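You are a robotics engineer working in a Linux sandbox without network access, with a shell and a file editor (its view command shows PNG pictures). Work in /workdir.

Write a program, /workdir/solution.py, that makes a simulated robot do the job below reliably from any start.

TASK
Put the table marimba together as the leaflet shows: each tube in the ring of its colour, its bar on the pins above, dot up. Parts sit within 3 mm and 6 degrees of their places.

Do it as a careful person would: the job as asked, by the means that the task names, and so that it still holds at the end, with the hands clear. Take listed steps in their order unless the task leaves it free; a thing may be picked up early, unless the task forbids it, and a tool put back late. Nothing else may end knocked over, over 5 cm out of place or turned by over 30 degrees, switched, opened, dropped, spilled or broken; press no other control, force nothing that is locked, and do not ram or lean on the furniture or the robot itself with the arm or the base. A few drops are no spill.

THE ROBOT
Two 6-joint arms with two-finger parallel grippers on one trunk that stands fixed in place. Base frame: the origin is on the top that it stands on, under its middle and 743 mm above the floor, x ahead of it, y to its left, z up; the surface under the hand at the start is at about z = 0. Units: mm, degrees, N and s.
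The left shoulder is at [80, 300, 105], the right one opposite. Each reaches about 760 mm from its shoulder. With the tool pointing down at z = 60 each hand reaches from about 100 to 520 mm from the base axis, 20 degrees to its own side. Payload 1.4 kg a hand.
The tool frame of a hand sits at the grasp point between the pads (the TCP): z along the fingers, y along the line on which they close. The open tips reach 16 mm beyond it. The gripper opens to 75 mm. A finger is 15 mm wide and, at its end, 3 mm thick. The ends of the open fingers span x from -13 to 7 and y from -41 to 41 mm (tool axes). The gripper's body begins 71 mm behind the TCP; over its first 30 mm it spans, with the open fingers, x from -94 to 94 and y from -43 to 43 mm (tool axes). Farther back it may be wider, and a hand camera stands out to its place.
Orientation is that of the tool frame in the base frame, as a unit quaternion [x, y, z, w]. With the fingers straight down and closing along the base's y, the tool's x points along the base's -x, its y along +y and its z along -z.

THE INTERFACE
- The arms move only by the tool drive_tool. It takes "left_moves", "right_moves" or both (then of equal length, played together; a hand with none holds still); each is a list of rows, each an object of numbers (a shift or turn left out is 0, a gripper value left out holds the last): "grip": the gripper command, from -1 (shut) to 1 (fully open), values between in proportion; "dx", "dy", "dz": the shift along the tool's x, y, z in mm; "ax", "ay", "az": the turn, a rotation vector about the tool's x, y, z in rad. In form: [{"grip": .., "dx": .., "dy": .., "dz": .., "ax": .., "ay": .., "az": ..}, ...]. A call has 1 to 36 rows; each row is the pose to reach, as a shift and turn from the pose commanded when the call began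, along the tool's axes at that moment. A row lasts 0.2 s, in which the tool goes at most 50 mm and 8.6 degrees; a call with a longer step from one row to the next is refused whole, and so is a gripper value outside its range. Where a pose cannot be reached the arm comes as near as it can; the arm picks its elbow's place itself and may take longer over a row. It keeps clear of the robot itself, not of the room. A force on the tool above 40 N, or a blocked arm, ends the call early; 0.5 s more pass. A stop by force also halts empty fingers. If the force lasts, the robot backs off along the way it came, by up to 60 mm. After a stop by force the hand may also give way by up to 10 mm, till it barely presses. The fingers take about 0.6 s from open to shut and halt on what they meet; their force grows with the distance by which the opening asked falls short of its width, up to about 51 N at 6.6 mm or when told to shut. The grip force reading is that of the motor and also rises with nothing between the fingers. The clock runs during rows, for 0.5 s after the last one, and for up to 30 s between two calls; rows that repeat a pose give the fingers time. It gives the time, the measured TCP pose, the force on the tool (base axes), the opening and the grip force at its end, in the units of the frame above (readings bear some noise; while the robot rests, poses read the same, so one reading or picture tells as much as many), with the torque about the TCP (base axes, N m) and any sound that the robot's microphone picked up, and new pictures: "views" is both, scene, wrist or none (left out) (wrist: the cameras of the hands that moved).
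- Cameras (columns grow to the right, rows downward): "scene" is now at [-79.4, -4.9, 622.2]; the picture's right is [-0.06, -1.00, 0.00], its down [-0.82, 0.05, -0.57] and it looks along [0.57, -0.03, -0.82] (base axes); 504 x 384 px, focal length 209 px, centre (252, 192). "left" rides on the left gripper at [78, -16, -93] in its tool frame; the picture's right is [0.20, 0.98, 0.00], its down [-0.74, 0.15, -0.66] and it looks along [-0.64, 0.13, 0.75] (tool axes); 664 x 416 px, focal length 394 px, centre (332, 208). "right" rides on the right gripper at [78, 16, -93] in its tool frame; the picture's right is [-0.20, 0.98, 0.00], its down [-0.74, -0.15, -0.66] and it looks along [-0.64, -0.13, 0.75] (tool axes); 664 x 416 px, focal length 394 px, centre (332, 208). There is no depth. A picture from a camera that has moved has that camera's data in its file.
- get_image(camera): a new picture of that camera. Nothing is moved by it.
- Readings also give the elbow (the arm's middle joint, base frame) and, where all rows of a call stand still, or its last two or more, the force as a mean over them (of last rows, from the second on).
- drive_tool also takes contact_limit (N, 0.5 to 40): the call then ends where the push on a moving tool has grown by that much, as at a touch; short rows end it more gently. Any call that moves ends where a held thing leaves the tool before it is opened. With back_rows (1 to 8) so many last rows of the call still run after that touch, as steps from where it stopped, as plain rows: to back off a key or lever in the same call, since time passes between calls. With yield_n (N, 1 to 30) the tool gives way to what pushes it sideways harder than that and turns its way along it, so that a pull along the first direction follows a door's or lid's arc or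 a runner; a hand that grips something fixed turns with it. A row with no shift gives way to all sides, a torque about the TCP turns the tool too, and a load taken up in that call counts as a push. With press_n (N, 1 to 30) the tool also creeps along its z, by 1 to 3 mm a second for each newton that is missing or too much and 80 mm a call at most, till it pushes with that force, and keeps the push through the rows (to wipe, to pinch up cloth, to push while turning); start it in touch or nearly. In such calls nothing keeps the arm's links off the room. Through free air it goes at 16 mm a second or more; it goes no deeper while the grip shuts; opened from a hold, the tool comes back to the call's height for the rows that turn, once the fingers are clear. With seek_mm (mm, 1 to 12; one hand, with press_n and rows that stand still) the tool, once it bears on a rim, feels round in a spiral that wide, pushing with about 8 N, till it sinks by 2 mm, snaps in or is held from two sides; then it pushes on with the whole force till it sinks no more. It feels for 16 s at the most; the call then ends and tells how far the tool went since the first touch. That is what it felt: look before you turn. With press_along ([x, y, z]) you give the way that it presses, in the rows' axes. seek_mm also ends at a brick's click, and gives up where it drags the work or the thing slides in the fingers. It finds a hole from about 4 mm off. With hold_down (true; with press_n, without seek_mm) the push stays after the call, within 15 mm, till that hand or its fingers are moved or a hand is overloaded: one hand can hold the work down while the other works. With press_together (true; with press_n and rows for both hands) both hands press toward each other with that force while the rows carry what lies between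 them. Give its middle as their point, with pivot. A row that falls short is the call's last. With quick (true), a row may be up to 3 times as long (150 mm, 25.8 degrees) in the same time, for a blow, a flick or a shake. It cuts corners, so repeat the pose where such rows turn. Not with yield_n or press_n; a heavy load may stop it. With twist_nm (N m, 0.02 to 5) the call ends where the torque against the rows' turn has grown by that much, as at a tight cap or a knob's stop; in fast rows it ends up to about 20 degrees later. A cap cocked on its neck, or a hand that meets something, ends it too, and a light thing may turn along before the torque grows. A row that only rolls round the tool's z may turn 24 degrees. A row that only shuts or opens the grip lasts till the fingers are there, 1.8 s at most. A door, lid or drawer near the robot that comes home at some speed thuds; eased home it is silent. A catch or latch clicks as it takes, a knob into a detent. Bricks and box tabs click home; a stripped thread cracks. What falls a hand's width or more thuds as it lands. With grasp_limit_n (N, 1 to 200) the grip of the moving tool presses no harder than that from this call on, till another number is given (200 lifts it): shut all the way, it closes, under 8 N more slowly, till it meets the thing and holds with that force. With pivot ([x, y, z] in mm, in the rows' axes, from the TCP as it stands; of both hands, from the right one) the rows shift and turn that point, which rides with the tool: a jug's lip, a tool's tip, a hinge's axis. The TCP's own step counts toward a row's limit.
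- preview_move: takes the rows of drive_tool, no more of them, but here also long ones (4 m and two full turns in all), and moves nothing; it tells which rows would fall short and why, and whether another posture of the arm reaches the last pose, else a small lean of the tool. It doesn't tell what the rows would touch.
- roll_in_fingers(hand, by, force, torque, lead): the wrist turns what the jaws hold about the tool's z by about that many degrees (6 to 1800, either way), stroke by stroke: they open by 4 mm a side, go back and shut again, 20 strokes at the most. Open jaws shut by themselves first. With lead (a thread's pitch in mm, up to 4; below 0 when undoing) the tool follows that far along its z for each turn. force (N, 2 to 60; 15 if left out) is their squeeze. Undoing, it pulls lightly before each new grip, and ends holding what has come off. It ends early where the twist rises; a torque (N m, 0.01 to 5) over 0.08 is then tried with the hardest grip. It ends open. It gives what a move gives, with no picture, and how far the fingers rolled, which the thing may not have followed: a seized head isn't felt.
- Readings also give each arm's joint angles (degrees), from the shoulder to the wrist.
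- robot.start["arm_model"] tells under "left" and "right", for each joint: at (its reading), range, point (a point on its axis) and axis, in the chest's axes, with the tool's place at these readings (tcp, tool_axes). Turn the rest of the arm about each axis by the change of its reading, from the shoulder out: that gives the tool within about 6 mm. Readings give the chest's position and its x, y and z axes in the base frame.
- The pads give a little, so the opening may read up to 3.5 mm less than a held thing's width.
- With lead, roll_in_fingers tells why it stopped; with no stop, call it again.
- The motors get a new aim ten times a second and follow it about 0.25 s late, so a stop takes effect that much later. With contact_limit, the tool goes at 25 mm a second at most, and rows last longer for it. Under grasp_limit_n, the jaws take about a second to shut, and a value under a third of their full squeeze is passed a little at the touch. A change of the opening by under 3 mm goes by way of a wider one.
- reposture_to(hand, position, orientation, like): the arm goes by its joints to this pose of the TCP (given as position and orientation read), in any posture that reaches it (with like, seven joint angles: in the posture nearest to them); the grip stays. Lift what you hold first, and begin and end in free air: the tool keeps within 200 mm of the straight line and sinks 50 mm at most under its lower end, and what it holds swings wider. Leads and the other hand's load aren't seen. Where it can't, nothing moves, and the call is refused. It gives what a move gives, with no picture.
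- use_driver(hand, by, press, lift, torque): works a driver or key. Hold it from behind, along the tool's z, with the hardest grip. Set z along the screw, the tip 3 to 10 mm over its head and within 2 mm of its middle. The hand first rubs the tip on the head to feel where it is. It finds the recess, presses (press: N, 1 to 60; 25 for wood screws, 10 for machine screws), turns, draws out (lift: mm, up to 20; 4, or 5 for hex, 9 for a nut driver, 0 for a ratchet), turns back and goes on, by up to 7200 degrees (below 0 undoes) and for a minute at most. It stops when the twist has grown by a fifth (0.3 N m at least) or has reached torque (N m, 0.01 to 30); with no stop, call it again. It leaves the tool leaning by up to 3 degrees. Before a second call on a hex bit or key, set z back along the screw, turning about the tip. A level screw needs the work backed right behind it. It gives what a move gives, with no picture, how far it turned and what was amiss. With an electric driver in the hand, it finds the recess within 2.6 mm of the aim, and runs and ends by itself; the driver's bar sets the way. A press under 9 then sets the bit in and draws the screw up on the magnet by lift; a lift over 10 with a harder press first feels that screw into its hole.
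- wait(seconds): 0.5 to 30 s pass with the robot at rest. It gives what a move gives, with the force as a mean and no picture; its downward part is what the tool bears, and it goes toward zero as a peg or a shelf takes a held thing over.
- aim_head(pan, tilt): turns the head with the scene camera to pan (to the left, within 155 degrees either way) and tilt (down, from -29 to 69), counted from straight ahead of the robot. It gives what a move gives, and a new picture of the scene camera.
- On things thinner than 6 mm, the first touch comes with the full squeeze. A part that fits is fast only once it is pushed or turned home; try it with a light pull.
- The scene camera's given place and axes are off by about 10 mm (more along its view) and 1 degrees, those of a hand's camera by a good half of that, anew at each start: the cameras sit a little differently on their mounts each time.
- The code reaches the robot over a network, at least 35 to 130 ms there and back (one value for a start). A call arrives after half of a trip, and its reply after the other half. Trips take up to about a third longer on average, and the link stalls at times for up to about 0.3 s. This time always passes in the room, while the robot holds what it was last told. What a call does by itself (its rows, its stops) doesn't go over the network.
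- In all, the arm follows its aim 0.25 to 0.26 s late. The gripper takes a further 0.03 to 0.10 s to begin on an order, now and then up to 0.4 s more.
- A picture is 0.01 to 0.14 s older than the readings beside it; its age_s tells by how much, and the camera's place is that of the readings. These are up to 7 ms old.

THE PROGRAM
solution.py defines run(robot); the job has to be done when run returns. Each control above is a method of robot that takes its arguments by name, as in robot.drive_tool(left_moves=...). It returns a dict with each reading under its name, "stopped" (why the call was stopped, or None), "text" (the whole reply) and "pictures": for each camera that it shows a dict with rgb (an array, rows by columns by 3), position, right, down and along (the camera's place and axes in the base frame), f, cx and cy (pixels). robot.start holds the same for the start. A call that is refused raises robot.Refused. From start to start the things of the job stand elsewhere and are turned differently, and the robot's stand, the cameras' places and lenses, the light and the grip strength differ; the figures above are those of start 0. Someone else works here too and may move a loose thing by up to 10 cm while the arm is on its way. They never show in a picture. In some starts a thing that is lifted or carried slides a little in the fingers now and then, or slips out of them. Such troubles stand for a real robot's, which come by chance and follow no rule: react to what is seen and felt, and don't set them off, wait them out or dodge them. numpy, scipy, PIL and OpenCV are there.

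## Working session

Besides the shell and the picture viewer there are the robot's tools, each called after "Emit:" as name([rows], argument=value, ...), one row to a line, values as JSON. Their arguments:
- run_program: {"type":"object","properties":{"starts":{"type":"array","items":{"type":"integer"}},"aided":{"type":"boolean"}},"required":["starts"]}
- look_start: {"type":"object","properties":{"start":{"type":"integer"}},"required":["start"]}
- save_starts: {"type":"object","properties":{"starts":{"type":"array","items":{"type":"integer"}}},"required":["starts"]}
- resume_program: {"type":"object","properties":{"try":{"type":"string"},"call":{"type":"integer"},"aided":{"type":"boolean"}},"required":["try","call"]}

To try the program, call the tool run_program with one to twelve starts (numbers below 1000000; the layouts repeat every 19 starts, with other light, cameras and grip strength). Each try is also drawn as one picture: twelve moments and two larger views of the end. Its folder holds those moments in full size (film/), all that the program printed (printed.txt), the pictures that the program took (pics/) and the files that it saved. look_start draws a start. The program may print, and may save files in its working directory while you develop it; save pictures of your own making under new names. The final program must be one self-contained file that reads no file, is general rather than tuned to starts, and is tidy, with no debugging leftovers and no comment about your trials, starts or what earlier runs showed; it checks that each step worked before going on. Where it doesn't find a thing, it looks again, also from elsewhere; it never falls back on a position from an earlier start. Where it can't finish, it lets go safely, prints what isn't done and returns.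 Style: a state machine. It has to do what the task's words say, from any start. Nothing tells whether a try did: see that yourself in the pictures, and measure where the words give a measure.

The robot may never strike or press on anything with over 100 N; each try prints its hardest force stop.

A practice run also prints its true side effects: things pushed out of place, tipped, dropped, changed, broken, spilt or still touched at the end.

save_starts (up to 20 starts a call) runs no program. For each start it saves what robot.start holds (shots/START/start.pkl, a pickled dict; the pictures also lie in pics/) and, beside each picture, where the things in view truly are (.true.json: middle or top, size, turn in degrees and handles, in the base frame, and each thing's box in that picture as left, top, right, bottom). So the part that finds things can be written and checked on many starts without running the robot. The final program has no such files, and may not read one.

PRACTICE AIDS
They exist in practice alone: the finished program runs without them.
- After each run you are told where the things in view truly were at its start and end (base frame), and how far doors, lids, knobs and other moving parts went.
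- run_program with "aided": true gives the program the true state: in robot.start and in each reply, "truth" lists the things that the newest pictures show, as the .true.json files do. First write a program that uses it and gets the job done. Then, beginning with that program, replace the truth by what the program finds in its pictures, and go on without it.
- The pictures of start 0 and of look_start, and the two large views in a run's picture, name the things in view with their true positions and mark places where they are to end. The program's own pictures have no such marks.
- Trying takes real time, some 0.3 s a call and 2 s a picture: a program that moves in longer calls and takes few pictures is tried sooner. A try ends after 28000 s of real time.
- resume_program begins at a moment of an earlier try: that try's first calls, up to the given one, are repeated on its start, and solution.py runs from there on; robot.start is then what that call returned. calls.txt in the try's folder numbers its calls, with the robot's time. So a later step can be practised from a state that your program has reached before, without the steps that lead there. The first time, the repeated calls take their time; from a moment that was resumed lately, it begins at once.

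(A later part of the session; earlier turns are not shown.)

```bash
cd /workdir; cat src/70_job.py
```

```text
# ---------------------------------------------------------------- the job

class Job:
    """The state machine. Each state is a method that returns the next one."""

    FINGERTIPS = np.array([[0, 25, 15], [0, -25, 15]], float)
    NUDGES = np.array([(0, 0, 0), (0, 0, 0), (1, 0, 0), (-1, 0, 0), (0, 1, 0), (0, -1, 0),
                       (1, 1, 0), (-1, -1, 0), (1, -1, 0), (-1, 1, 0)]) * 2.0
    MOST_STEPS, MOST_TROUBLES = 110, 4

    def __init__(self, robot):
        self.robot, self.work = robot, Workplace(robot)
        self.planner = Planner(self.work)
        self.errand, self.drag, self.calibrated = NO_ERRAND, NO_DRAG, False

    def run(self):
        state, troubles = self.wake, 0
        for _ in range(self.MOST_STEPS):
            try:
                state = state()
            except (Trouble, self.robot.Refused) as trouble:
                print(f"{state.__name__}: {trouble}")
                state, troubles = self.recover, troubles + 1
            if state is None:
                return
            if troubles > self.MOST_TROUBLES:
                break
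        self.give_up()

    # ---- moves that the states share

    def travel(self, arm, posture, **options):
        """Takes the arm to a posture, once the other arm is out of the way."""
        self.park(self.work.other(arm))
        self.follow_path(arm, posture, **options)

    def follow_path(self, arm, posture, **options):
        path = None if np.isnan(posture).any() else self.planner.path(arm, posture)
        if path is None:
            raise Trouble(f"the {arm.side} arm has no clear way")
        arm.drive(path, **options)
        self.check_load(arm)

    def park(self, *arms):
        for arm in arms:
            if not arm.parked():
                self.follow_path(arm, arm.PARKED)

    def check_load(self, arm):
        if arm.load and not arm.holds():
            raise Trouble(f"the {arm.load.name} is not in the fingers")

    def look_from(self, arm, lookouts):
        """Goes to the first of the lookouts that has a clear way, and returns the view from there."""
        self.park(self.work.other(arm))
        for _, posture in lookouts[:4]:
            path = self.planner.path(arm, posture)
            if path is not None:
                arm.drive(path, opening=None if arm.load else 75, look=True)
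                self.check_load(arm)
                return self.work.hand_view(arm)
        raise Trouble(f"the {arm.side} arm has no place to look from")

    def look_at_frame(self, arm, around=None, **options):
        """Looks at the frame, above all at the seat of one part."""
        weights = 1 + 4 * (LANDMARKS[:, 0] == (np.nan if around is None else around.seat[0, 3]))
        points = apply(self.work.frame.place(), LANDMARKS)
        view = self.look_from(arm, self.planner.lookouts(arm, points, weights, **options))
        self.watch_load(arm, view)
        self.work.scan(view)
        return view

    def watch(self, arm, thing):
        """Fits a thing in the hand's picture, and fails if it is not there."""
        if self.work.track(self.work.hand_view(arm), thing) is False:
            thing.lose()
            raise Trouble(f"the {thing.name} is not where it was")

    def watch_load(self, arm, view):
        if arm.load and not self.work.track_load(view, arm.load):
            raise Trouble(f"the {arm.load.name} has shifted in the fingers")

    def close_in(self, arm, thing, approach, stand_off, opening):
        """Brings the open fingers around a thing, aiming anew from each picture."""
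        def goal(back):
            return thing.place() @ approach @ pose(-back * Z)

        self.travel(arm, arm.solve(goal(stand_off)), opening=opening, look=True)
        for back in (stand_off, 25):
            if back < stand_off:
                arm.settle(goal(back), self.FINGERTIPS, 2.0)
            before = goal(0)
            self.watch(arm, thing)
            if miss(before, goal(0), self.FINGERTIPS) > 25:
                raise Trouble(f"the {thing.name} has been moved")
        arm.line_to(goal(0), pace=0.6, touching=True)
        if miss(arm.place(), goal(0), self.FINGERTIPS) > 4:
            self.planner.snags.append(goal(0))
            raise Trouble(f"the fingers do not get around the {thing.name}")
        arm.settle(goal(0), self.FINGERTIPS, 1.2, 2)

    def back_off(self, arm, distance=60.0, **options):
        """Draws the hand back along its fingers."""
        arm.line_to(arm.place() @ pose(-15 * Z), pace=0.6, touching=True)
        arm.drive([raised(arm, arm.place() @ pose((15 - distance) * Z), 0 * Z, 0)], **options)

    def let_go(self, arm, parent, place, covariance, opening):
        part, arm.load = arm.load, None
        part.put(parent, place, covariance)
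        arm.set_opening(opening)
        self.back_off(arm, look=True)

    # ---- the states

    def wake(self):
        """Learns how the cameras sit on the hands, and folds the arms up out of the scene camera's view."""
        for arm in self.work.arms:
            if not arm.fit_fingers(arm.picture()):
                print(f"The {arm.side} camera does not show its fingers well.")
            folded = np.r_[arm.q[0], arm.PARKED[1:]]
            arm.drive([arm.q - [0, 30, 0, 0, 0, 0], folded, arm.PARKED])
        return self.survey

    def survey(self):
        """Finds the frame, the wall and the leaflet with the scene camera."""
        work = self.work
        self.park(*work.arms)
        work.scenes.clear()
        for pan, tilt in ((0, 55), (25, 45), (-25, 45), (0, 68)):
            view = work.scene_view(pan, tilt)
            if not (work.frame.found and work.track(view, work.frame, SCENE_FIT)):
                work.find_frame(view, SCENE_FIT)
            work.map_table()
            work.fences = work.table.fences() or work.fences
            if work.frame.found and work.fences:
                return self.choose if self.calibrated else self.calibrate
        raise Trouble("the frame or the wall behind the table does not show")

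    def calibrate(self):
        """Learns each arm's errors from views of the frame."""
        for arm in self.work.arms:
            for roll in ((-30, 30), (45, 110), (-110, -45)):
                self.look_at_frame(arm, roll=roll, height=190.0)
        self.calibrated = True
        return self.survey

    def search(self):
        """Looks for lost parts with the hands' cameras, first where the table's map shows wood or nothing."""
        work = self.work
        points = Table.GRID[1::3, 1::3].reshape(-1, 3) + 35 * Z
        unchecked = np.ones(len(points))
        for _ in range(14):
            weights = work.table.at(work.prospects(), points) * unchecked
            best = np.argsort(-weights)[:400]
            options = {arm: self.planner.lookouts(arm, points[best], weights[best]) or [(0, None)] for arm in work.arms}
            arm = max(options, key=lambda arm: options[arm][0][0] * (1 if arm.parked() else 1.6))
            view = self.look_from(arm, options[arm])
            work.scan(view)
            work.add_to_map(view)
            if all(part.found for part in work.parts):
                return self.choose
            eye = arm.camera.place()
            seen = sharpness(eye, view.picture, points) * ~hidden(eye[:3, 3], points, work.frame.obstacles())
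            unchecked *= 1 - 0.9 * np.clip(2 * seen, 0, 1)
        raise Trouble("not found: " + ", ".join(part.name for part in work.parts if not part.found))

    def choose(self):
        """Decides what comes next."""
        work, planner = self.work, self.planner
        fresh = work.scenes and all(arm.parked() for arm in work.arms)
        if not all(thing.found for thing in work.things):
            return self.search if fresh and work.frame.found else self.survey
        if not work.loose():
            return self.inspect
        part, frame = work.loose()[0], work.frame.place()
        if part.parent is work.frame and part.in_seat():
            return self.verify
        out_of_reach = planner.reach_cost(frame) > 5
        self.errand = NO_ERRAND if out_of_reach else planner.direct(part)
        if self.errand.cost < 18:
            return self.fetch
        if not fresh:
            return self.survey
        if out_of_reach:
            self.drag = planner.drag()
            if np.isinf(self.drag.cost):
                raise Trouble("the frame can't be brought within reach")
            in_the_way = planner.in_the_way(self.drag.poses)
            if not in_the_way:
                return self.drag_frame
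            self.errand = planner.relay(in_the_way[0], self.drag.poses[-1], planner.swept(self.drag.poses))
        else:
            self.errand = cheapest([self.errand, planner.relay(part, frame, [])])
            if self.errand.cost > DEAD_END:
                self.errand = planner.make_room(part)
        if np.isinf(self.errand.cost):
            raise Trouble(f"no hand can take the {part.name} to its place")
        return self.fetch

    def drag_frame(self):
        """Pulls the frame nearer by an end board."""
        frame, (_, arm, grasp, poses) = self.work.frame, self.drag
        self.look_at_frame(arm, then=arm.solve(poses[0] @ grasp @ pose(-35 * Z)))
        if miss(frame.place(), poses[0], FOOTPRINT) > 15:
            return self.choose
        self.close_in(arm, frame, grasp, 35, BOARD_OPENING)
        arm.set_opening(0)
        if abs(arm.opening + 2 - (END_OUT - END_IN)) > 4:
            raise Trouble("the fingers have missed the end board")
        hold = inverse(frame.place()) @ arm.place()
        arm.drive(arm.solve(poses[1:] @ hold), pace=0.3, touching=True)
        frame.put(None, flat_pose(*apply(arm.place() @ inverse(hold), 0 * Z)[:2], 0, yaw_of(poses[-1])), resting(poses[-1], 12, 5))
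        arm.line_to(arm.place(), touching=True)
        arm.set_opening(BOARD_OPENING)
        self.back_off(arm, 45)
        self.look_at_frame(arm, then=arm.q)
        return self.choose

    def fetch(self):
        """Takes the errand's part."""
        work, (_, part, arm, grasp, approach, spot) = self.work, self.errand
        before = [thing.place() for thing in work.things]
        points = part.place()[:3, 3] + np.r_[[0 * Z], circle(0 * Z, 70, ANY, 8).points]
        then = arm.solve(part.place() @ approach @ pose(-STAND_OFF * Z))
        work.scan(self.look_from(arm, self.planner.lookouts(arm, points, np.r_[8, np.ones(8)], then)))
        if any(not thing.found or np.linalg.norm(thing.place()[:3, 3] - T[:3, 3]) > 20 for thing, T in zip(work.things, before)):
            return self.choose
        self.close_in(arm, part, approach, STAND_OFF, part.opening(approach))
        arm.set_opening(0)
        if abs(arm.opening + 1.5 - part.width) > 4:
            self.planner.snags.append(arm.place())
            arm.set_opening(part.opening(approach))
            raise Trouble(f"the fingers have missed the {part.name}")
        part.last_seen = part.place()
        part.put(arm, inverse(grasp), carried(grasp, spread((2, 0.7, 2), (1.0, 0.7, 1.0))))
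        arm.load = part
        arm.line_to(pose(30 * Z) @ arm.place(), pace=0.6)
        self.check_load(arm)
        work.scenes.clear()
        return self.seat if spot is None else self.set_down

    def set_down(self):
        """Puts the held part on the table."""
        work, arm = self.work, self.errand.arm
        part = arm.load
        work.track_load(work.hand_view(arm), part)
        place = self.planner.setting_down(arm, self.errand.spot)
        self.travel(arm, arm.solve(pose(30 * Z) @ place @ inverse(part.local)), look=True)
        work.track_load(work.hand_view(arm), part)
        keys = apply(part.local, part.keys)
        arm.settle(pose(6 * Z) @ place @ inverse(part.local), keys, 1.5)
        arm.line_to(pose(-1.5 * Z) @ place @ inverse(part.local), pace=0.3, touching=True)
        self.let_go(arm, None, place, resting(place, 3, 2), PICK_OPENING)
        self.watch(arm, part)
        return self.choose

    def seat(self):
        """Puts the held part into its seat: lines it up just above, feels it in, and lets it down."""
        work, frame, arm = self.work, self.work.frame, self.errand.arm
        part = arm.load

        def goal(height, nudge=0.0):
            return pose(height * Z + nudge) @ frame.place() @ part.seat @ spin @ inverse(part.local)

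        for _ in range(3):
            (cost,), (spin,) = self.planner.seating(arm, part, inverse(part.local)[None], frame.place())
            if np.isinf(cost):
                return self.set_down
            above, keys = goal(part.entry + HOVER), apply(part.local, part.keys)
            rise = PIN_Z + 22 - apply(above, keys)[:, 2].min()
            self.travel(arm, raised(arm, above, keys.mean(axis=0), rise), look=True)
            view = work.hand_view(arm)
            self.watch_load(arm, view)
            if not work.track(view, frame):
                self.look_at_frame(arm, around=part, then=arm.q, height=115.0)
            elif miss(above, goal(part.entry + HOVER), np.r_[keys, self.FINGERTIPS]) < 8:
                break
        else:
            raise Trouble(f"the seat of the {part.name} does not show")
        arm.settle(goal(part.entry + HOVER), keys, 1.5)
        for nudge in self.NUDGES:
            for n in range(4):
                view = work.hand_view(arm)
                self.watch_load(arm, view)
                self.watch(arm, frame)
                keys = apply(part.local, part.keys)
                off = miss(arm.place(), goal(part.entry + HOVER, nudge), keys)
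                arm.settle(goal(part.entry + HOVER, nudge), keys, 0.6, 5)
                if off < 3:
                    break
            arm.line_to(goal(part.entry - 9, nudge), pace=0.3, touching=True)
            if (apply(arm.place(), keys) - apply(goal(part.entry - 9), keys))[:, 2].max() < 4.5:
                break
            arm.line_to(goal(part.entry + HOVER), pace=0.5)
        else:
            raise Trouble(f"the {part.name} does not go in")
        release = part.release(inverse(part.local))
        arm.line_to(goal(release - 1, nudge), pace=0.5, touching=True)
        self.check_load(arm)
        if (apply(arm.place(), keys) - apply(goal(release), keys))[:, 2].max() > 8:
            raise Trouble(f"the {part.name} is stuck")
        self.let_go(arm, frame, part.seat @ spin, spread(1.5, 1.5), RELEASE_OPENING)
        return self.verify

    def verify(self):
        """Checks that the part sits in its seat, with more looks if the first does not show that."""
        work, part = self.work, self.work.loose()[0]
        arm = min(work.arms, key=lambda arm: np.linalg.norm(arm.place()[:3, 3] - part.place()[:3, 3]))
        for look in range(3):
            view = self.look_at_frame(arm, around=part) if look else work.hand_view(arm)
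            seen = part.found and work.track(view, work.frame) and work.track(view, part)
            if seen and part.parent is work.frame and part.in_seat():
                work.frame.seated.append(part)
                print(f"The {part.name} is in place.")
                return self.choose
        if not seen:
            part.lose()
        raise Trouble(f"the {part.name} does not sit right")

    def inspect(self):
        """Takes a last look at the bars and clears the hands away."""
        work = self.work
        view = self.look_at_frame(self.errand.arm)
        for part in work.parts[5:]:
            place = part.local
            work.frame.seated.remove(part)
            if work.track(view, part) is False or miss(part.local, place, part.keys) > 5:
                part.put(work.frame, place, spread(1.5, 1.5))
                return self.verify
            work.frame.seated.append(part)
        self.park(*work.arms)
        print("The marimba is put together.")

    def recover(self):
        """Gets the hands free and away, so that the job can go on from a new survey."""
        work = self.work
        for arm in work.arms:
            if arm.holds():
                self.errand = self.errand._replace(spot=None)
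                bottom = apply(arm.load.place(), arm.load.keys)[:, 2].min()
                if clearance(arm.load.place()[None, :3, 3], work.frame.obstacles(), 130.0)[0] < 125 and bottom < PIN_Z:
                    arm.drive([raised(arm, arm.place(), 0 * Z, min(PIN_Z + 15 - bottom, 140))], pace=0.5)
                return self.set_down
            if arm.load:
                arm.load.lose()
                arm.load = None
            if arm.opening < BOARD_OPENING - 3:
                arm.set_opening(BOARD_OPENING)
            if min(room_for(arm, arm.q, work.obstacles(arm), arm.opening)) < 20:
                self.back_off(arm, 45)
        return self.survey

    def give_up(self):
        """Puts down what is held, clears the hands away and tells what is left."""
        for _ in range(3):
            try:
                if self.recover() == self.set_down:
                    self.set_down()
                self.park(*self.work.arms)
                break
            except (Trouble, self.robot.Refused) as trouble:
                print(f"giving up: {trouble}")
        print("Not in place:", ", ".join(part.name for part in self.work.loose()))


def run(robot):
    Job(robot).run()
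```

```bash
cd /workdir; cat src/47_things.py src/50_arm.py src/55_plan.py
```

```text
# ---------------------------------------------------------------- the things of the job

PICK_OPENING, RELEASE_OPENING, BOARD_OPENING = 50.0, 46.0, 32.0


def resting(T, shift, degrees):
    """The covariance, in its own axes, of a thing that rests on the table in the pose T."""
    return carried(pose(rotation=T[:3, :3].T), spread((shift, shift, 0.3), (0.05, 0.05, degrees)))


def pinch(point, pitch, spot):
    """The tool, tipped about its closing line, with the spot between its pads at the point."""
    return pose(point) @ turned(Y, 180 - pitch) @ pose(-np.array(spot))


def tip_height(tool):
    """The height of the fingertips' lowest corner."""
    return apply(tool, [(7, 0, 16), (-5, 0, 16), (-17, 0, 2)])[..., 2].min(axis=-1)


class Thing(Body):
    """A rigid thing with its solids and its edges. found tells whether its pose is known."""

    found, last_seen = False, None

    def lose(self):
        if self.found:
            self.found, self.last_seen = False, self.place()

    def obstacles(self):
        return moved(self.place(), self.solids) if self.found else []

    def slack(self):
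        """The covariance of a push that the thing may have had."""
        if self.parent is None:
            return resting(self.local, 10, 7)
        if isinstance(self.parent, Frame):
            return spread(5, 5)
        return carried(inverse(self.local), spread((6, 1, 6), (3, 8, 4)))

    def shows_its_colour(self, picture, T):
        return True


class Frame(Thing):
    name, solids = "frame", FRAME_SOLIDS + PINS

    def __init__(self, belief):
        super().__init__(belief)
        self.seated = []

    def obstacles(self):
        """While the frame is lost, all the room where it may be counts."""
        if self.found or self.last_seen is None:
            return super().obstacles()
        return moved(self.last_seen, [box((-END_OUT - 100, -END_HALF - 100, 0), (END_OUT + 100, END_HALF + 100, PIN_Z))])

    def edges(self, eye):
        """Its own edges and, counting less, those of the parts in it."""
        models = [frame_edges(eye)]
        for part in self.seated:
            model = placed(part.local, part.edges(apply(inverse(part.local), eye)))
            models.append(model._replace(length=0.3 * model.length))
        return joined(models)


class Part(Thing):
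    """A tube or a bar.

    rests are its poses on the table, the proper one first. grasps are tool poses in its axes, spins
    the turns that leave it as it is, and slants the ways in which the closing fingers may stand
    askew, each with a cost. seat is its pose in the frame; it enters the seat at the height entry
    over that, and the points keys lead the way.
    """

    width = 2 * BAR_HALF

    def __init__(self, belief, index):
        super().__init__(belief)
        self.index, self.name = index, f"{COLOURS[index]} {type(self).__name__.lower()}"

    def upright(self):
        return self.place()[2, 2] > 0.9

    def in_seat(self):
        """Whether the part, riding on the frame, is well within what the task allows."""
        off = inverse(self.seat) @ self.local
        return np.linalg.norm(off[:3, 3]) < 2.8 and angle_between(off[:3, 2], Z) < 4.5

    def shows_its_colour(self, picture, T):
        return paint_at(picture, T, self.swatch(inverse(T)[:3, 3])) in (self.index, None)


class Tube(Part):
    spins, slants = turned(Z, np.arange(0, 360, 10.0)), [(np.eye(4), 0)]
    deep = [pinch(-COLLAR_HEIGHT / 2 * Z, pitch, (-6, 0, -6)) for pitch in np.arange(-50, 61, 5.0)]
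    shallow = [pinch(-COLLAR_HEIGHT / 2 * Z, pitch, (-3, 0, 2)) for pitch in np.arange(-112.5, 113, 7.5)]
    grasps, grasp_costs = np.array(deep + shallow), np.r_[np.zeros(len(deep)), np.full(len(shallow), 3.0)]
    swatch = staticmethod(collar_swatch)

    def __init__(self, belief, index):
        super().__init__(belief, index)
        length = TUBE_LENGTHS[index]
        slope = np.degrees((COLLAR_RADIUS - TUBE_RADIUS) / (length - 15))
        self.rests = np.array([pose(length * Z), pose((length / 2, 0, COLLAR_RADIUS + 0.6)) @ turned(Y, 90 - slope)])
        self.seat = pose((seat_x(index), 0, SHELF_Z + COLLAR_RISE))
        self.entry, self.keys = length - COLLAR_RISE, np.array([-length * Z])
        self.solids = [cylinder(0, 0, -COLLAR_HEIGHT, 0, COLLAR_RADIUS), cylinder(0, 0, -length, 0, TUBE_RADIUS)]
        self.balls = np.array([[0, 0, -z, TUBE_RADIUS] for z in np.linspace(8, length - TUBE_RADIUS, 5)])

    def edges(self, eye):
        return tube_edges(eye, self.index)

    def opening(self, approach):
        return PICK_OPENING

    def release(self, grasps):
        """How high over its seat the part is let go, so that the fingertips stay off the frame."""
        return np.maximum(0, 2.5 - COLLAR_RISE - tip_height(grasps))

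    def fallen(self, picture, camera):
        """Guesses at its pose if it lies on its side."""
        length = TUBE_LENGTHS[self.index]
        for strip in spot_strips(picture, camera, TUBE_RADIUS, length - COLLAR_HEIGHT, 2 * TUBE_RADIUS):
            for way, shift in itertools.product((0, 180), (-9, 0, 9)):
                T = strip @ flat_pose(0, 0, 0, way) @ pose((COLLAR_HEIGHT / 2 + shift) * X) @ self.rests[1]
                seen = inverse(camera) @ T
                if paint_at(picture, seen, collar_swatch(inverse(seen)[:3, 3])) == self.index:
                    yield T


class Bar(Part):
    spins = turned(Z, np.array([0.0, 180.0]))
    slants = [(pose(abs(lean) / 3 * Z, turn(Z, yaw) @ turn(X, lean)), abs(yaw) / 4 + abs(lean) / 3) for yaw, lean in
              [(0, 0), (0, 6), (0, -6), (12, 0), (-12, 0), (0, 11), (0, -11), (12, 6), (12, -6), (-12, 6), (-12, -6),
               (24, 0), (-24, 0), (24, 6), (24, -6), (-24, 6), (-24, -6)]]
    ways = np.array(list(itertools.product(np.arange(-25, 41, 5.0), np.arange(-60, 61, 12.0))))
    grasps = np.array([pinch((along, 0, 2.5 - BAR_THICK - tip_height(pinch(0 * Z, pitch, 0 * Z))), pitch, 0 * Z)
                       for pitch, along in ways])
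    grasp_costs = ((ways[:, 1] + 4) / 20) ** 2
    rests = np.array([pose(BAR_THICK * Z)])

    def __init__(self, belief, index):
        super().__init__(belief, index)
        half = BAR_LENGTHS[index] / 2
        self.seat = flat_pose(seat_x(index), 0, RAIL_Z + BAR_THICK, 90)
        self.entry = PIN_Z - RAIL_Z
        self.keys = np.array([(side * NODE * 2 * half, 0, -BAR_THICK) for side in (1, -1)])
        self.solids = [box((-half, -BAR_HALF, -BAR_THICK), (half, BAR_HALF, 0))]
        self.balls = np.array([[x, y, -7.5, 7.5] for x in np.linspace(7 - half, half - 7, 7) for y in (-11, 11)])

    def edges(self, eye):
        return bar_edges(eye, self.index)

    def swatch(self, eye):
        return DOT_SWATCH

    def opening(self, approach):
        return PICK_OPENING + 22 * abs(approach[0, 1])

    def release(self, grasps):
        return np.zeros(np.shape(grasps)[:-2])

    def fallen(self, picture, camera):
        return []


class Trouble(Exception):
    """A step that did not work out."""


def miss(T, goal, points):
    return np.linalg.norm((apply(T, points) - apply(goal, points)) * (1, 1, 0.5), axis=-1).max()


class Arm:
    """Drives one arm by joint postures and keeps what is known about its errors."""

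    MOUNT_AXES = np.array([[0.2026, -0.7384, -0.6432], [0.9792, 0.1529, 0.1329], [0.0, -0.6568, 0.7540]])
    MOUNT_SPREAD = spread((3.6, 3.6, 6.3), 0.3)
    PARKED = np.array([-25.0, -30.0, 95.0, 75.0, 90.0, 0.0])
    OFFSETS, SAG, PLAY = np.array([1.0, 1.0, 1.0, 2.5, 2.5, 3.5]), np.array([0, 0.4, 0.5, 0.5, 0.3, 0]), 0.13

    def __init__(self, robot, side, belief):
        self.robot, self.side, self.belief = robot, side, belief
        self.chain = Chain(robot.start, side)
        self.parent = Body(belief, covariance=carried(pose(self.chain.foot), spread((7, 7, 2), (0.5, 0.5, 0.01))))
        self.errors = np.zeros((3, 6))
        belief.enrol(self, np.diag(np.r_[self.OFFSETS, self.SAG, np.full(6, self.PLAY)] ** 2))
        s = self.chain.sign
        axes = Rotation.from_matrix(self.MOUNT_AXES * np.outer((1, s, 1), (s, 1, 1))).as_matrix()
        self.camera = Body(belief, self, pose((77.5, -16 * s, -93), axes), self.MOUNT_SPREAD)
        self.q = self.chain.posture(robot.start, side)
        self.aim, self.load = self.q.copy(), None
        self.read(robot.start)

    def levers(self, q):
        """The arm of the hand's weight about each joint, in units of 400 mm."""
        links = self.chain.links(q)
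        centre = apply(links[6], (-20, 0, -100))
        return np.stack([(np.cross(Z, centre - T[..., :3, 3]) * (T[..., :3, :3] @ axis)).sum(axis=-1) / 400
                         for T, axis in zip(links, self.chain.axes)], axis=-1)

    def true_angles(self, q):
        return q + self.errors[0] + self.errors[1] * self.levers(q) + self.errors[2]

    def tool(self, q):
        """Where the tool truly is when the joints read q."""
        return self.parent.local @ self.chain.tool(self.true_angles(q))

    def solve(self, T):
        """The joint readings at which the tool truly is at T."""
        angles = self.chain.solve(inverse(self.parent.local) @ T)
        return 2 * angles - self.true_angles(angles - self.errors[0]) - self.errors[0]

    def place(self):
        return self.tool(self.q)

    def sensitivity(self):
        J = adjoint(self.parent.local) @ self.chain.jacobian(self.true_angles(self.q))
        return np.hstack([J, J * self.levers(self.q), J])

    def correct(self, change):
        self.errors += change.reshape(3, 6)

    def travel_to(self, q):
        """The gears' play is forgotten as the joints move on."""
        keep = np.exp(-np.linalg.norm(q - self.q) / 30 - 0.02)
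        self.errors[2] *= keep
        self.belief.fade(slice(self.slot.stop - 6, self.slot.stop), keep, (1 - keep ** 2) * self.PLAY ** 2 * np.eye(6))
        self.q = q

    def read(self, reply):
        self.travel_to(self.chain.posture(reply, self.side))
        self.opening = reply[self.side + "_gripper_width"]
        self.force = np.array(reply[self.side + "_contact_force"])
        self.shot = reply["pictures"].get(self.side)

    def friction(self, q):
        """Degrees by which each joint stops short of its aim."""
        return np.array([0.23, 0.1, 0.25, 0.35, 0.33, 0.38]) + np.abs(self.levers(q)) * [0, 0.5, 0.25, 0.3, 0, 0]

    def paced(self, postures, pace):
        """Rows' postures along a path, easing in and out."""
        path = densified(postures, 2.0)
        tools = self.chain.tool(path)
        steps = inverse(tools[:-1]) @ tools[1:]
        effort = np.max([np.linalg.norm(steps[:, :3, 3], axis=1) / 33,
                         np.degrees(Rotation.from_matrix(steps[:, :3, :3]).magnitude()) / 5.6,
                         np.abs(np.diff(path, axis=0)).max(axis=1) / 6], axis=0) / pace
        done = np.r_[0, np.cumsum(effort + 1e-9)]
        n = int(np.ceil(done[-1])) + 2
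        speeds = np.minimum(np.minimum(np.arange(1, n + 1), np.arange(n, 0, -1)) / 2.5, 1)
        speeds = np.r_[speeds[:n // 2], np.ones(int(np.ceil(max(done[-1] - speeds.sum(), 0)))), speeds[n // 2:]]
        marks = np.cumsum(speeds) / speeds.sum() * done[-1]
        return np.stack([np.interp(marks, done, path[:, j]) for j in range(6)], axis=1)

    def drive(self, postures, opening=None, look=False, pace=1.0, touching=False):
        """Moves through the postures, leading each joint by its friction."""
        lead = np.clip(self.aim - self.q, -self.friction(self.q), self.friction(self.q))
        start = self.aim - lead
        goals = self.paced([start, *postures], pace)
        aims = []
        for goal, step, friction in zip(goals, np.diff(np.vstack([start, goals]), axis=0), self.friction(goals)):
            lead = np.clip(lead + step * friction / 0.12, -friction, friction)
            aims.append(goal + lead)
        aims.append(aims[-1])
        for k in range(0, len(aims), 36):
            self.send(aims[k:k + 36], opening, look and k + 36 >= len(aims))
        if not touching:
            self.aim = self.aim + (0.9 if np.abs(self.q - start).max() > 8 else 0.6) * (self.q - goals[-1])

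    def send(self, aims, opening=None, look=False):
        """One call of the robot, whose rows count from the pose last commanded."""
        rows = []
        for step in inverse(self.chain.tool(self.aim)) @ self.chain.tool(np.array(aims)):
            values = np.r_[step[:3, 3], Rotation.from_matrix(step[:3, :3]).as_rotvec()]
            rows.append(dict(zip(("dx", "dy", "dz", "ax", "ay", "az"), values.tolist())))
            if opening is not None:
                rows[-1]["grip"] = float(np.clip(opening / 37.5 - 1, -1, 1))
        reply = self.robot.drive_tool(**{self.side + "_moves": rows}, views="wrist" if look else "none")
        self.read(reply)
        self.aim = self.q.copy() if reply["stopped"] else np.array(aims[-1])
        if reply["stopped"]:
            raise Trouble(f"the {self.side} arm was stopped: {reply['stopped']}")

    def line_to(self, T, **options):
        """Moves the tool straight to a pose."""
        start = self.place()
        twist = to_twist(inverse(start) @ T)
        postures = self.solve(np.array([start @ from_twist(twist * t) for t in (0.25, 0.5, 0.75, 1.0)]))
        if self.chain.margin(postures[-1]) < -1.5 or np.isnan(postures).any():
            raise Trouble("a pose is out of reach")
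        self.drive(np.clip(postures, self.chain.low + 0.5, self.chain.high - 0.5), **options)

    def settle(self, T, points, tolerance, tries=4):
        """Moves to a pose, and again until the points (tool axes) are there; heights count half."""
        for _ in range(tries):
            self.line_to(T)
            if miss(self.place(), T, points) < tolerance:
                break

    def holds(self):
        return self.load is not None and 6 < self.opening < self.load.width + 8

    def parked(self):
        return np.allclose(self.q, self.PARKED, atol=3)

    def set_opening(self, opening, look=False):
        self.send([self.aim] * 5, opening, look)

    def picture(self):
        """What the hand's camera shows now, blind where the fingers are."""
        if self.shot is None:
            self.shot = self.robot.get_image(camera=self.side)["pictures"][self.side]
        picture = Picture(self.shot)
        return picture.but(picture.covered(inverse(self.camera.local), hand_hulls(self.opening)))

    def outlook(self):
        """A picture that is blind wherever the hand and its load are in the way."""
        picture = Picture(self.robot.start["pictures"][self.side])
        held = moved(self.load.local, self.load.solids) if self.load else []
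        hulls = hand_hulls(self.opening if self.load else 75) + [corners(solid) for solid in held]
        return picture.but(picture.covered(inverse(self.camera.local), hulls, 14))

    def fit_fingers(self, picture):
        """Learns how the camera sits on the hand from the outline of the open fingers."""
        T, _, covariance = self.belief.expect(self.camera, self)
        model = finger_edges(self.opening)
        picture.blind[:] = 0
        brightness = np.linalg.norm(picture.lab - FINGER_GREY * LAB_WEIGHTS, axis=2)
        first = picture.but(lab=2 * np.clip(brightness, 6, 18)[..., None] * X).search(model, T, 2 * covariance, 300)
        fit = picture.refine(lambda eye: model._replace(step=0 * model.step), first, T, covariance)
        if fit.quality > 0.8:
            self.belief.learn(self.camera, self, fit)
        return fit.quality > 0.8


# ---------------------------------------------------------------- planning

STAND_OFF, HOVER, DRAG_STEP, SELF_GUARD = 70.0, 5.0, 20.0, 12.0
HANDLE = (END_IN + END_OUT) / 2
FOOTPRINT = np.array([(x, y, 12) for x in np.linspace(-END_OUT, END_OUT, 12) for y in np.linspace(-END_HALF, END_HALF, 7)])
LANDMARKS = np.array([(seat_x(i), side * rail_y(seat_x(i)), RAIL_Z) for i in range(5) for side in (-1, 0, 1)])
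MAST = [cylinder(0, 0, 0, 60, 56)] + moved(turned(Y, -9), [cylinder(0, 0, 0, 420, 28), cylinder(0, 0, 420, 700, 28)])


def arm_foot(arm):
    x, y, _ = arm.chain.foot
    return [cylinder(x, y, 0, 150, 45), box((x - 38, y - 102, 0), (x + 38, y + 102, 14))]


def arm_solids(arm, q=None):
    """Coarse solids around a whole arm, as it stands or in another posture."""
    centres, radii = arm_balls(arm, arm.q if q is None else q, 75.0)
    large = np.r_[np.flatnonzero(radii > 21), 0, len(FINGER_BALLS), len(FINGER_BALLS) - 1, 2 * len(FINGER_BALLS) - 1]
    sizes = np.maximum(radii[large] + 10, 35)
    return arm_foot(arm) + [cylinder(x, y, z - r, z + r, r) for (x, y, z), r in zip(centres[large], sizes)]


def arm_balls(arm, q, opening, load=None):
    """Centres and radii of the balls that cover the arm and what it holds; those of the hand come first."""
    links = [arm.parent.local @ T for T in arm.chain.links(arm.true_angles(q))]
    finger = FINGER_BALLS + [0, opening / 2, 0, 0]
    hand = [finger, finger * [1, -1, 1, 1], HAND_BALLS * [1, arm.chain.sign, 1, 1]]
    if load is not None:
        hand.append(np.c_[apply(load.local, load.balls[:, :3]), load.balls[:, 3]])
    groups = [(links[6], np.vstack(hand))] + [(links[j], LINK_BALLS[j]) for j in (3, 2, 1)]
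    return (np.concatenate([apply(T, balls[:, :3]) for T, balls in groups], axis=-2),
            np.concatenate([balls[:, 3] for _, balls in groups]))


def room_for(arm, q, obstacles, opening, load=None):
    """For each posture, the gaps to the nearest obstacle and to the table."""
    centres, radii = arm_balls(arm, q, opening, load)
    gaps = (clearance(centres, obstacles, 90.0) - radii).min(axis=-1)
    hand, sizes = centres[..., :-6, :], radii[:-6]
    own = clearance(hand, arm_foot(arm), 120.0) - sizes - SELF_GUARD
    upper_arm = np.linalg.norm(hand[..., None, :] - centres[..., None, -3:-1, :], axis=-1) - sizes[:, None] - 48
    gaps = np.minimum(gaps, np.minimum(own.min(axis=-1), upper_arm.min(axis=(-1, -2))))
    return gaps, (hand[..., 2] - sizes).min(axis=-1)


def tilt_of(tool):
    return angle_between(tool[..., :3, 2], -Z)


def stretch_costs(arm, tools, obstacles, opening, least_gap=4.0):
    """How awkward each sequence of tool poses (along the first axis) is; infinite where it can't be done."""
    costs = np.full(tools.shape[1:-2], np.inf)
    index = np.flatnonzero((tilt_of(tools[0]) < 67) & (np.abs(tools[0, ..., 2, 1]) < 0.25))
    tools = tools.reshape(len(tools), -1, 4, 4)[:, index]
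    q = arm.solve(tools)
    margin = arm.chain.margin(q).min(axis=0)
    index, tools, q, margin = index[margin > 2], tools[:, margin > 2], q[:, margin > 2], margin[margin > 2]
    awkward = (tilt_of(tools[0]) / 27) ** 2 + 4 * np.clip(1 - margin / 10, 0, 1) ** 2
    if obstacles is not None and len(index):
        gap, height = (v.min(axis=0) for v in room_for(arm, q, obstacles, opening))
        crowding = 4 * np.clip(1 - gap / 25, 0, 1) ** 2 + ((q[0, :, 4] - 90) / 50) ** 2
        awkward += np.where((gap > least_gap) & (height > 0), crowding, np.inf)
    costs.flat[index] = awkward
    return costs


def travel_cost(a, b):
    return np.linalg.norm((a - b) * (1, 1, 1, 0.6, 0.4, 0.3), axis=-1)


def sway(arm, q):
    """Degrees by which the load would lean in each posture."""
    return angle_between((arm.tool(q) @ arm.load.local)[..., :3, 2], Z) if arm.load else np.zeros(q.shape[:-1])


def raised(arm, tool, key, rise):
    """The posture with the tool higher; tipped outward about a point (tool axes) if the wrist needs that."""
    point = apply(tool, key) + rise * Z
    axis = unit(np.cross(point - arm.chain.foot, Z))
    q = arm.solve(pose(point) @ turned(axis, np.arange(0, 40, 2.0)) @ pose(rise * Z - point) @ tool)
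    possible = arm.chain.margin(q) > 1.5
    if not possible.any():
        raise Trouble("a pose is out of reach")
    return q[possible.argmax()]


def sharpness(cameras, picture, points):
    """From 0 to 1, how well a hand's camera at each pose shows each point."""
    Q = apply(inverse(cameras), points)
    rays = cameras[..., None, :3, 3] - points
    distance = np.linalg.norm(rays, axis=-1)
    return (picture.open_at(picture.project(Q), 25) * (Q[..., 2] > 60) * np.clip((720 - distance) / 480, 0, 1)
            * np.clip((rays[..., 2] / distance - 0.42) / 0.3, 0, 1))


def trail(start, end, heading, steps):
    """The frame's poses while one end board is led along a straight line and the other trails."""
    poses = [start]
    for _ in range(steps):
        handle = apply(poses[-1], end * HANDLE * X) + DRAG_STEP * turn(Z, heading)[:, 0]
        axis = end * unit(handle - apply(poses[-1], -end * HANDLE * X))
        poses.append(flat_pose(*(handle - end * HANDLE * axis), np.degrees(np.arctan2(axis[1], axis[0]))))
    return np.array(poses)
```

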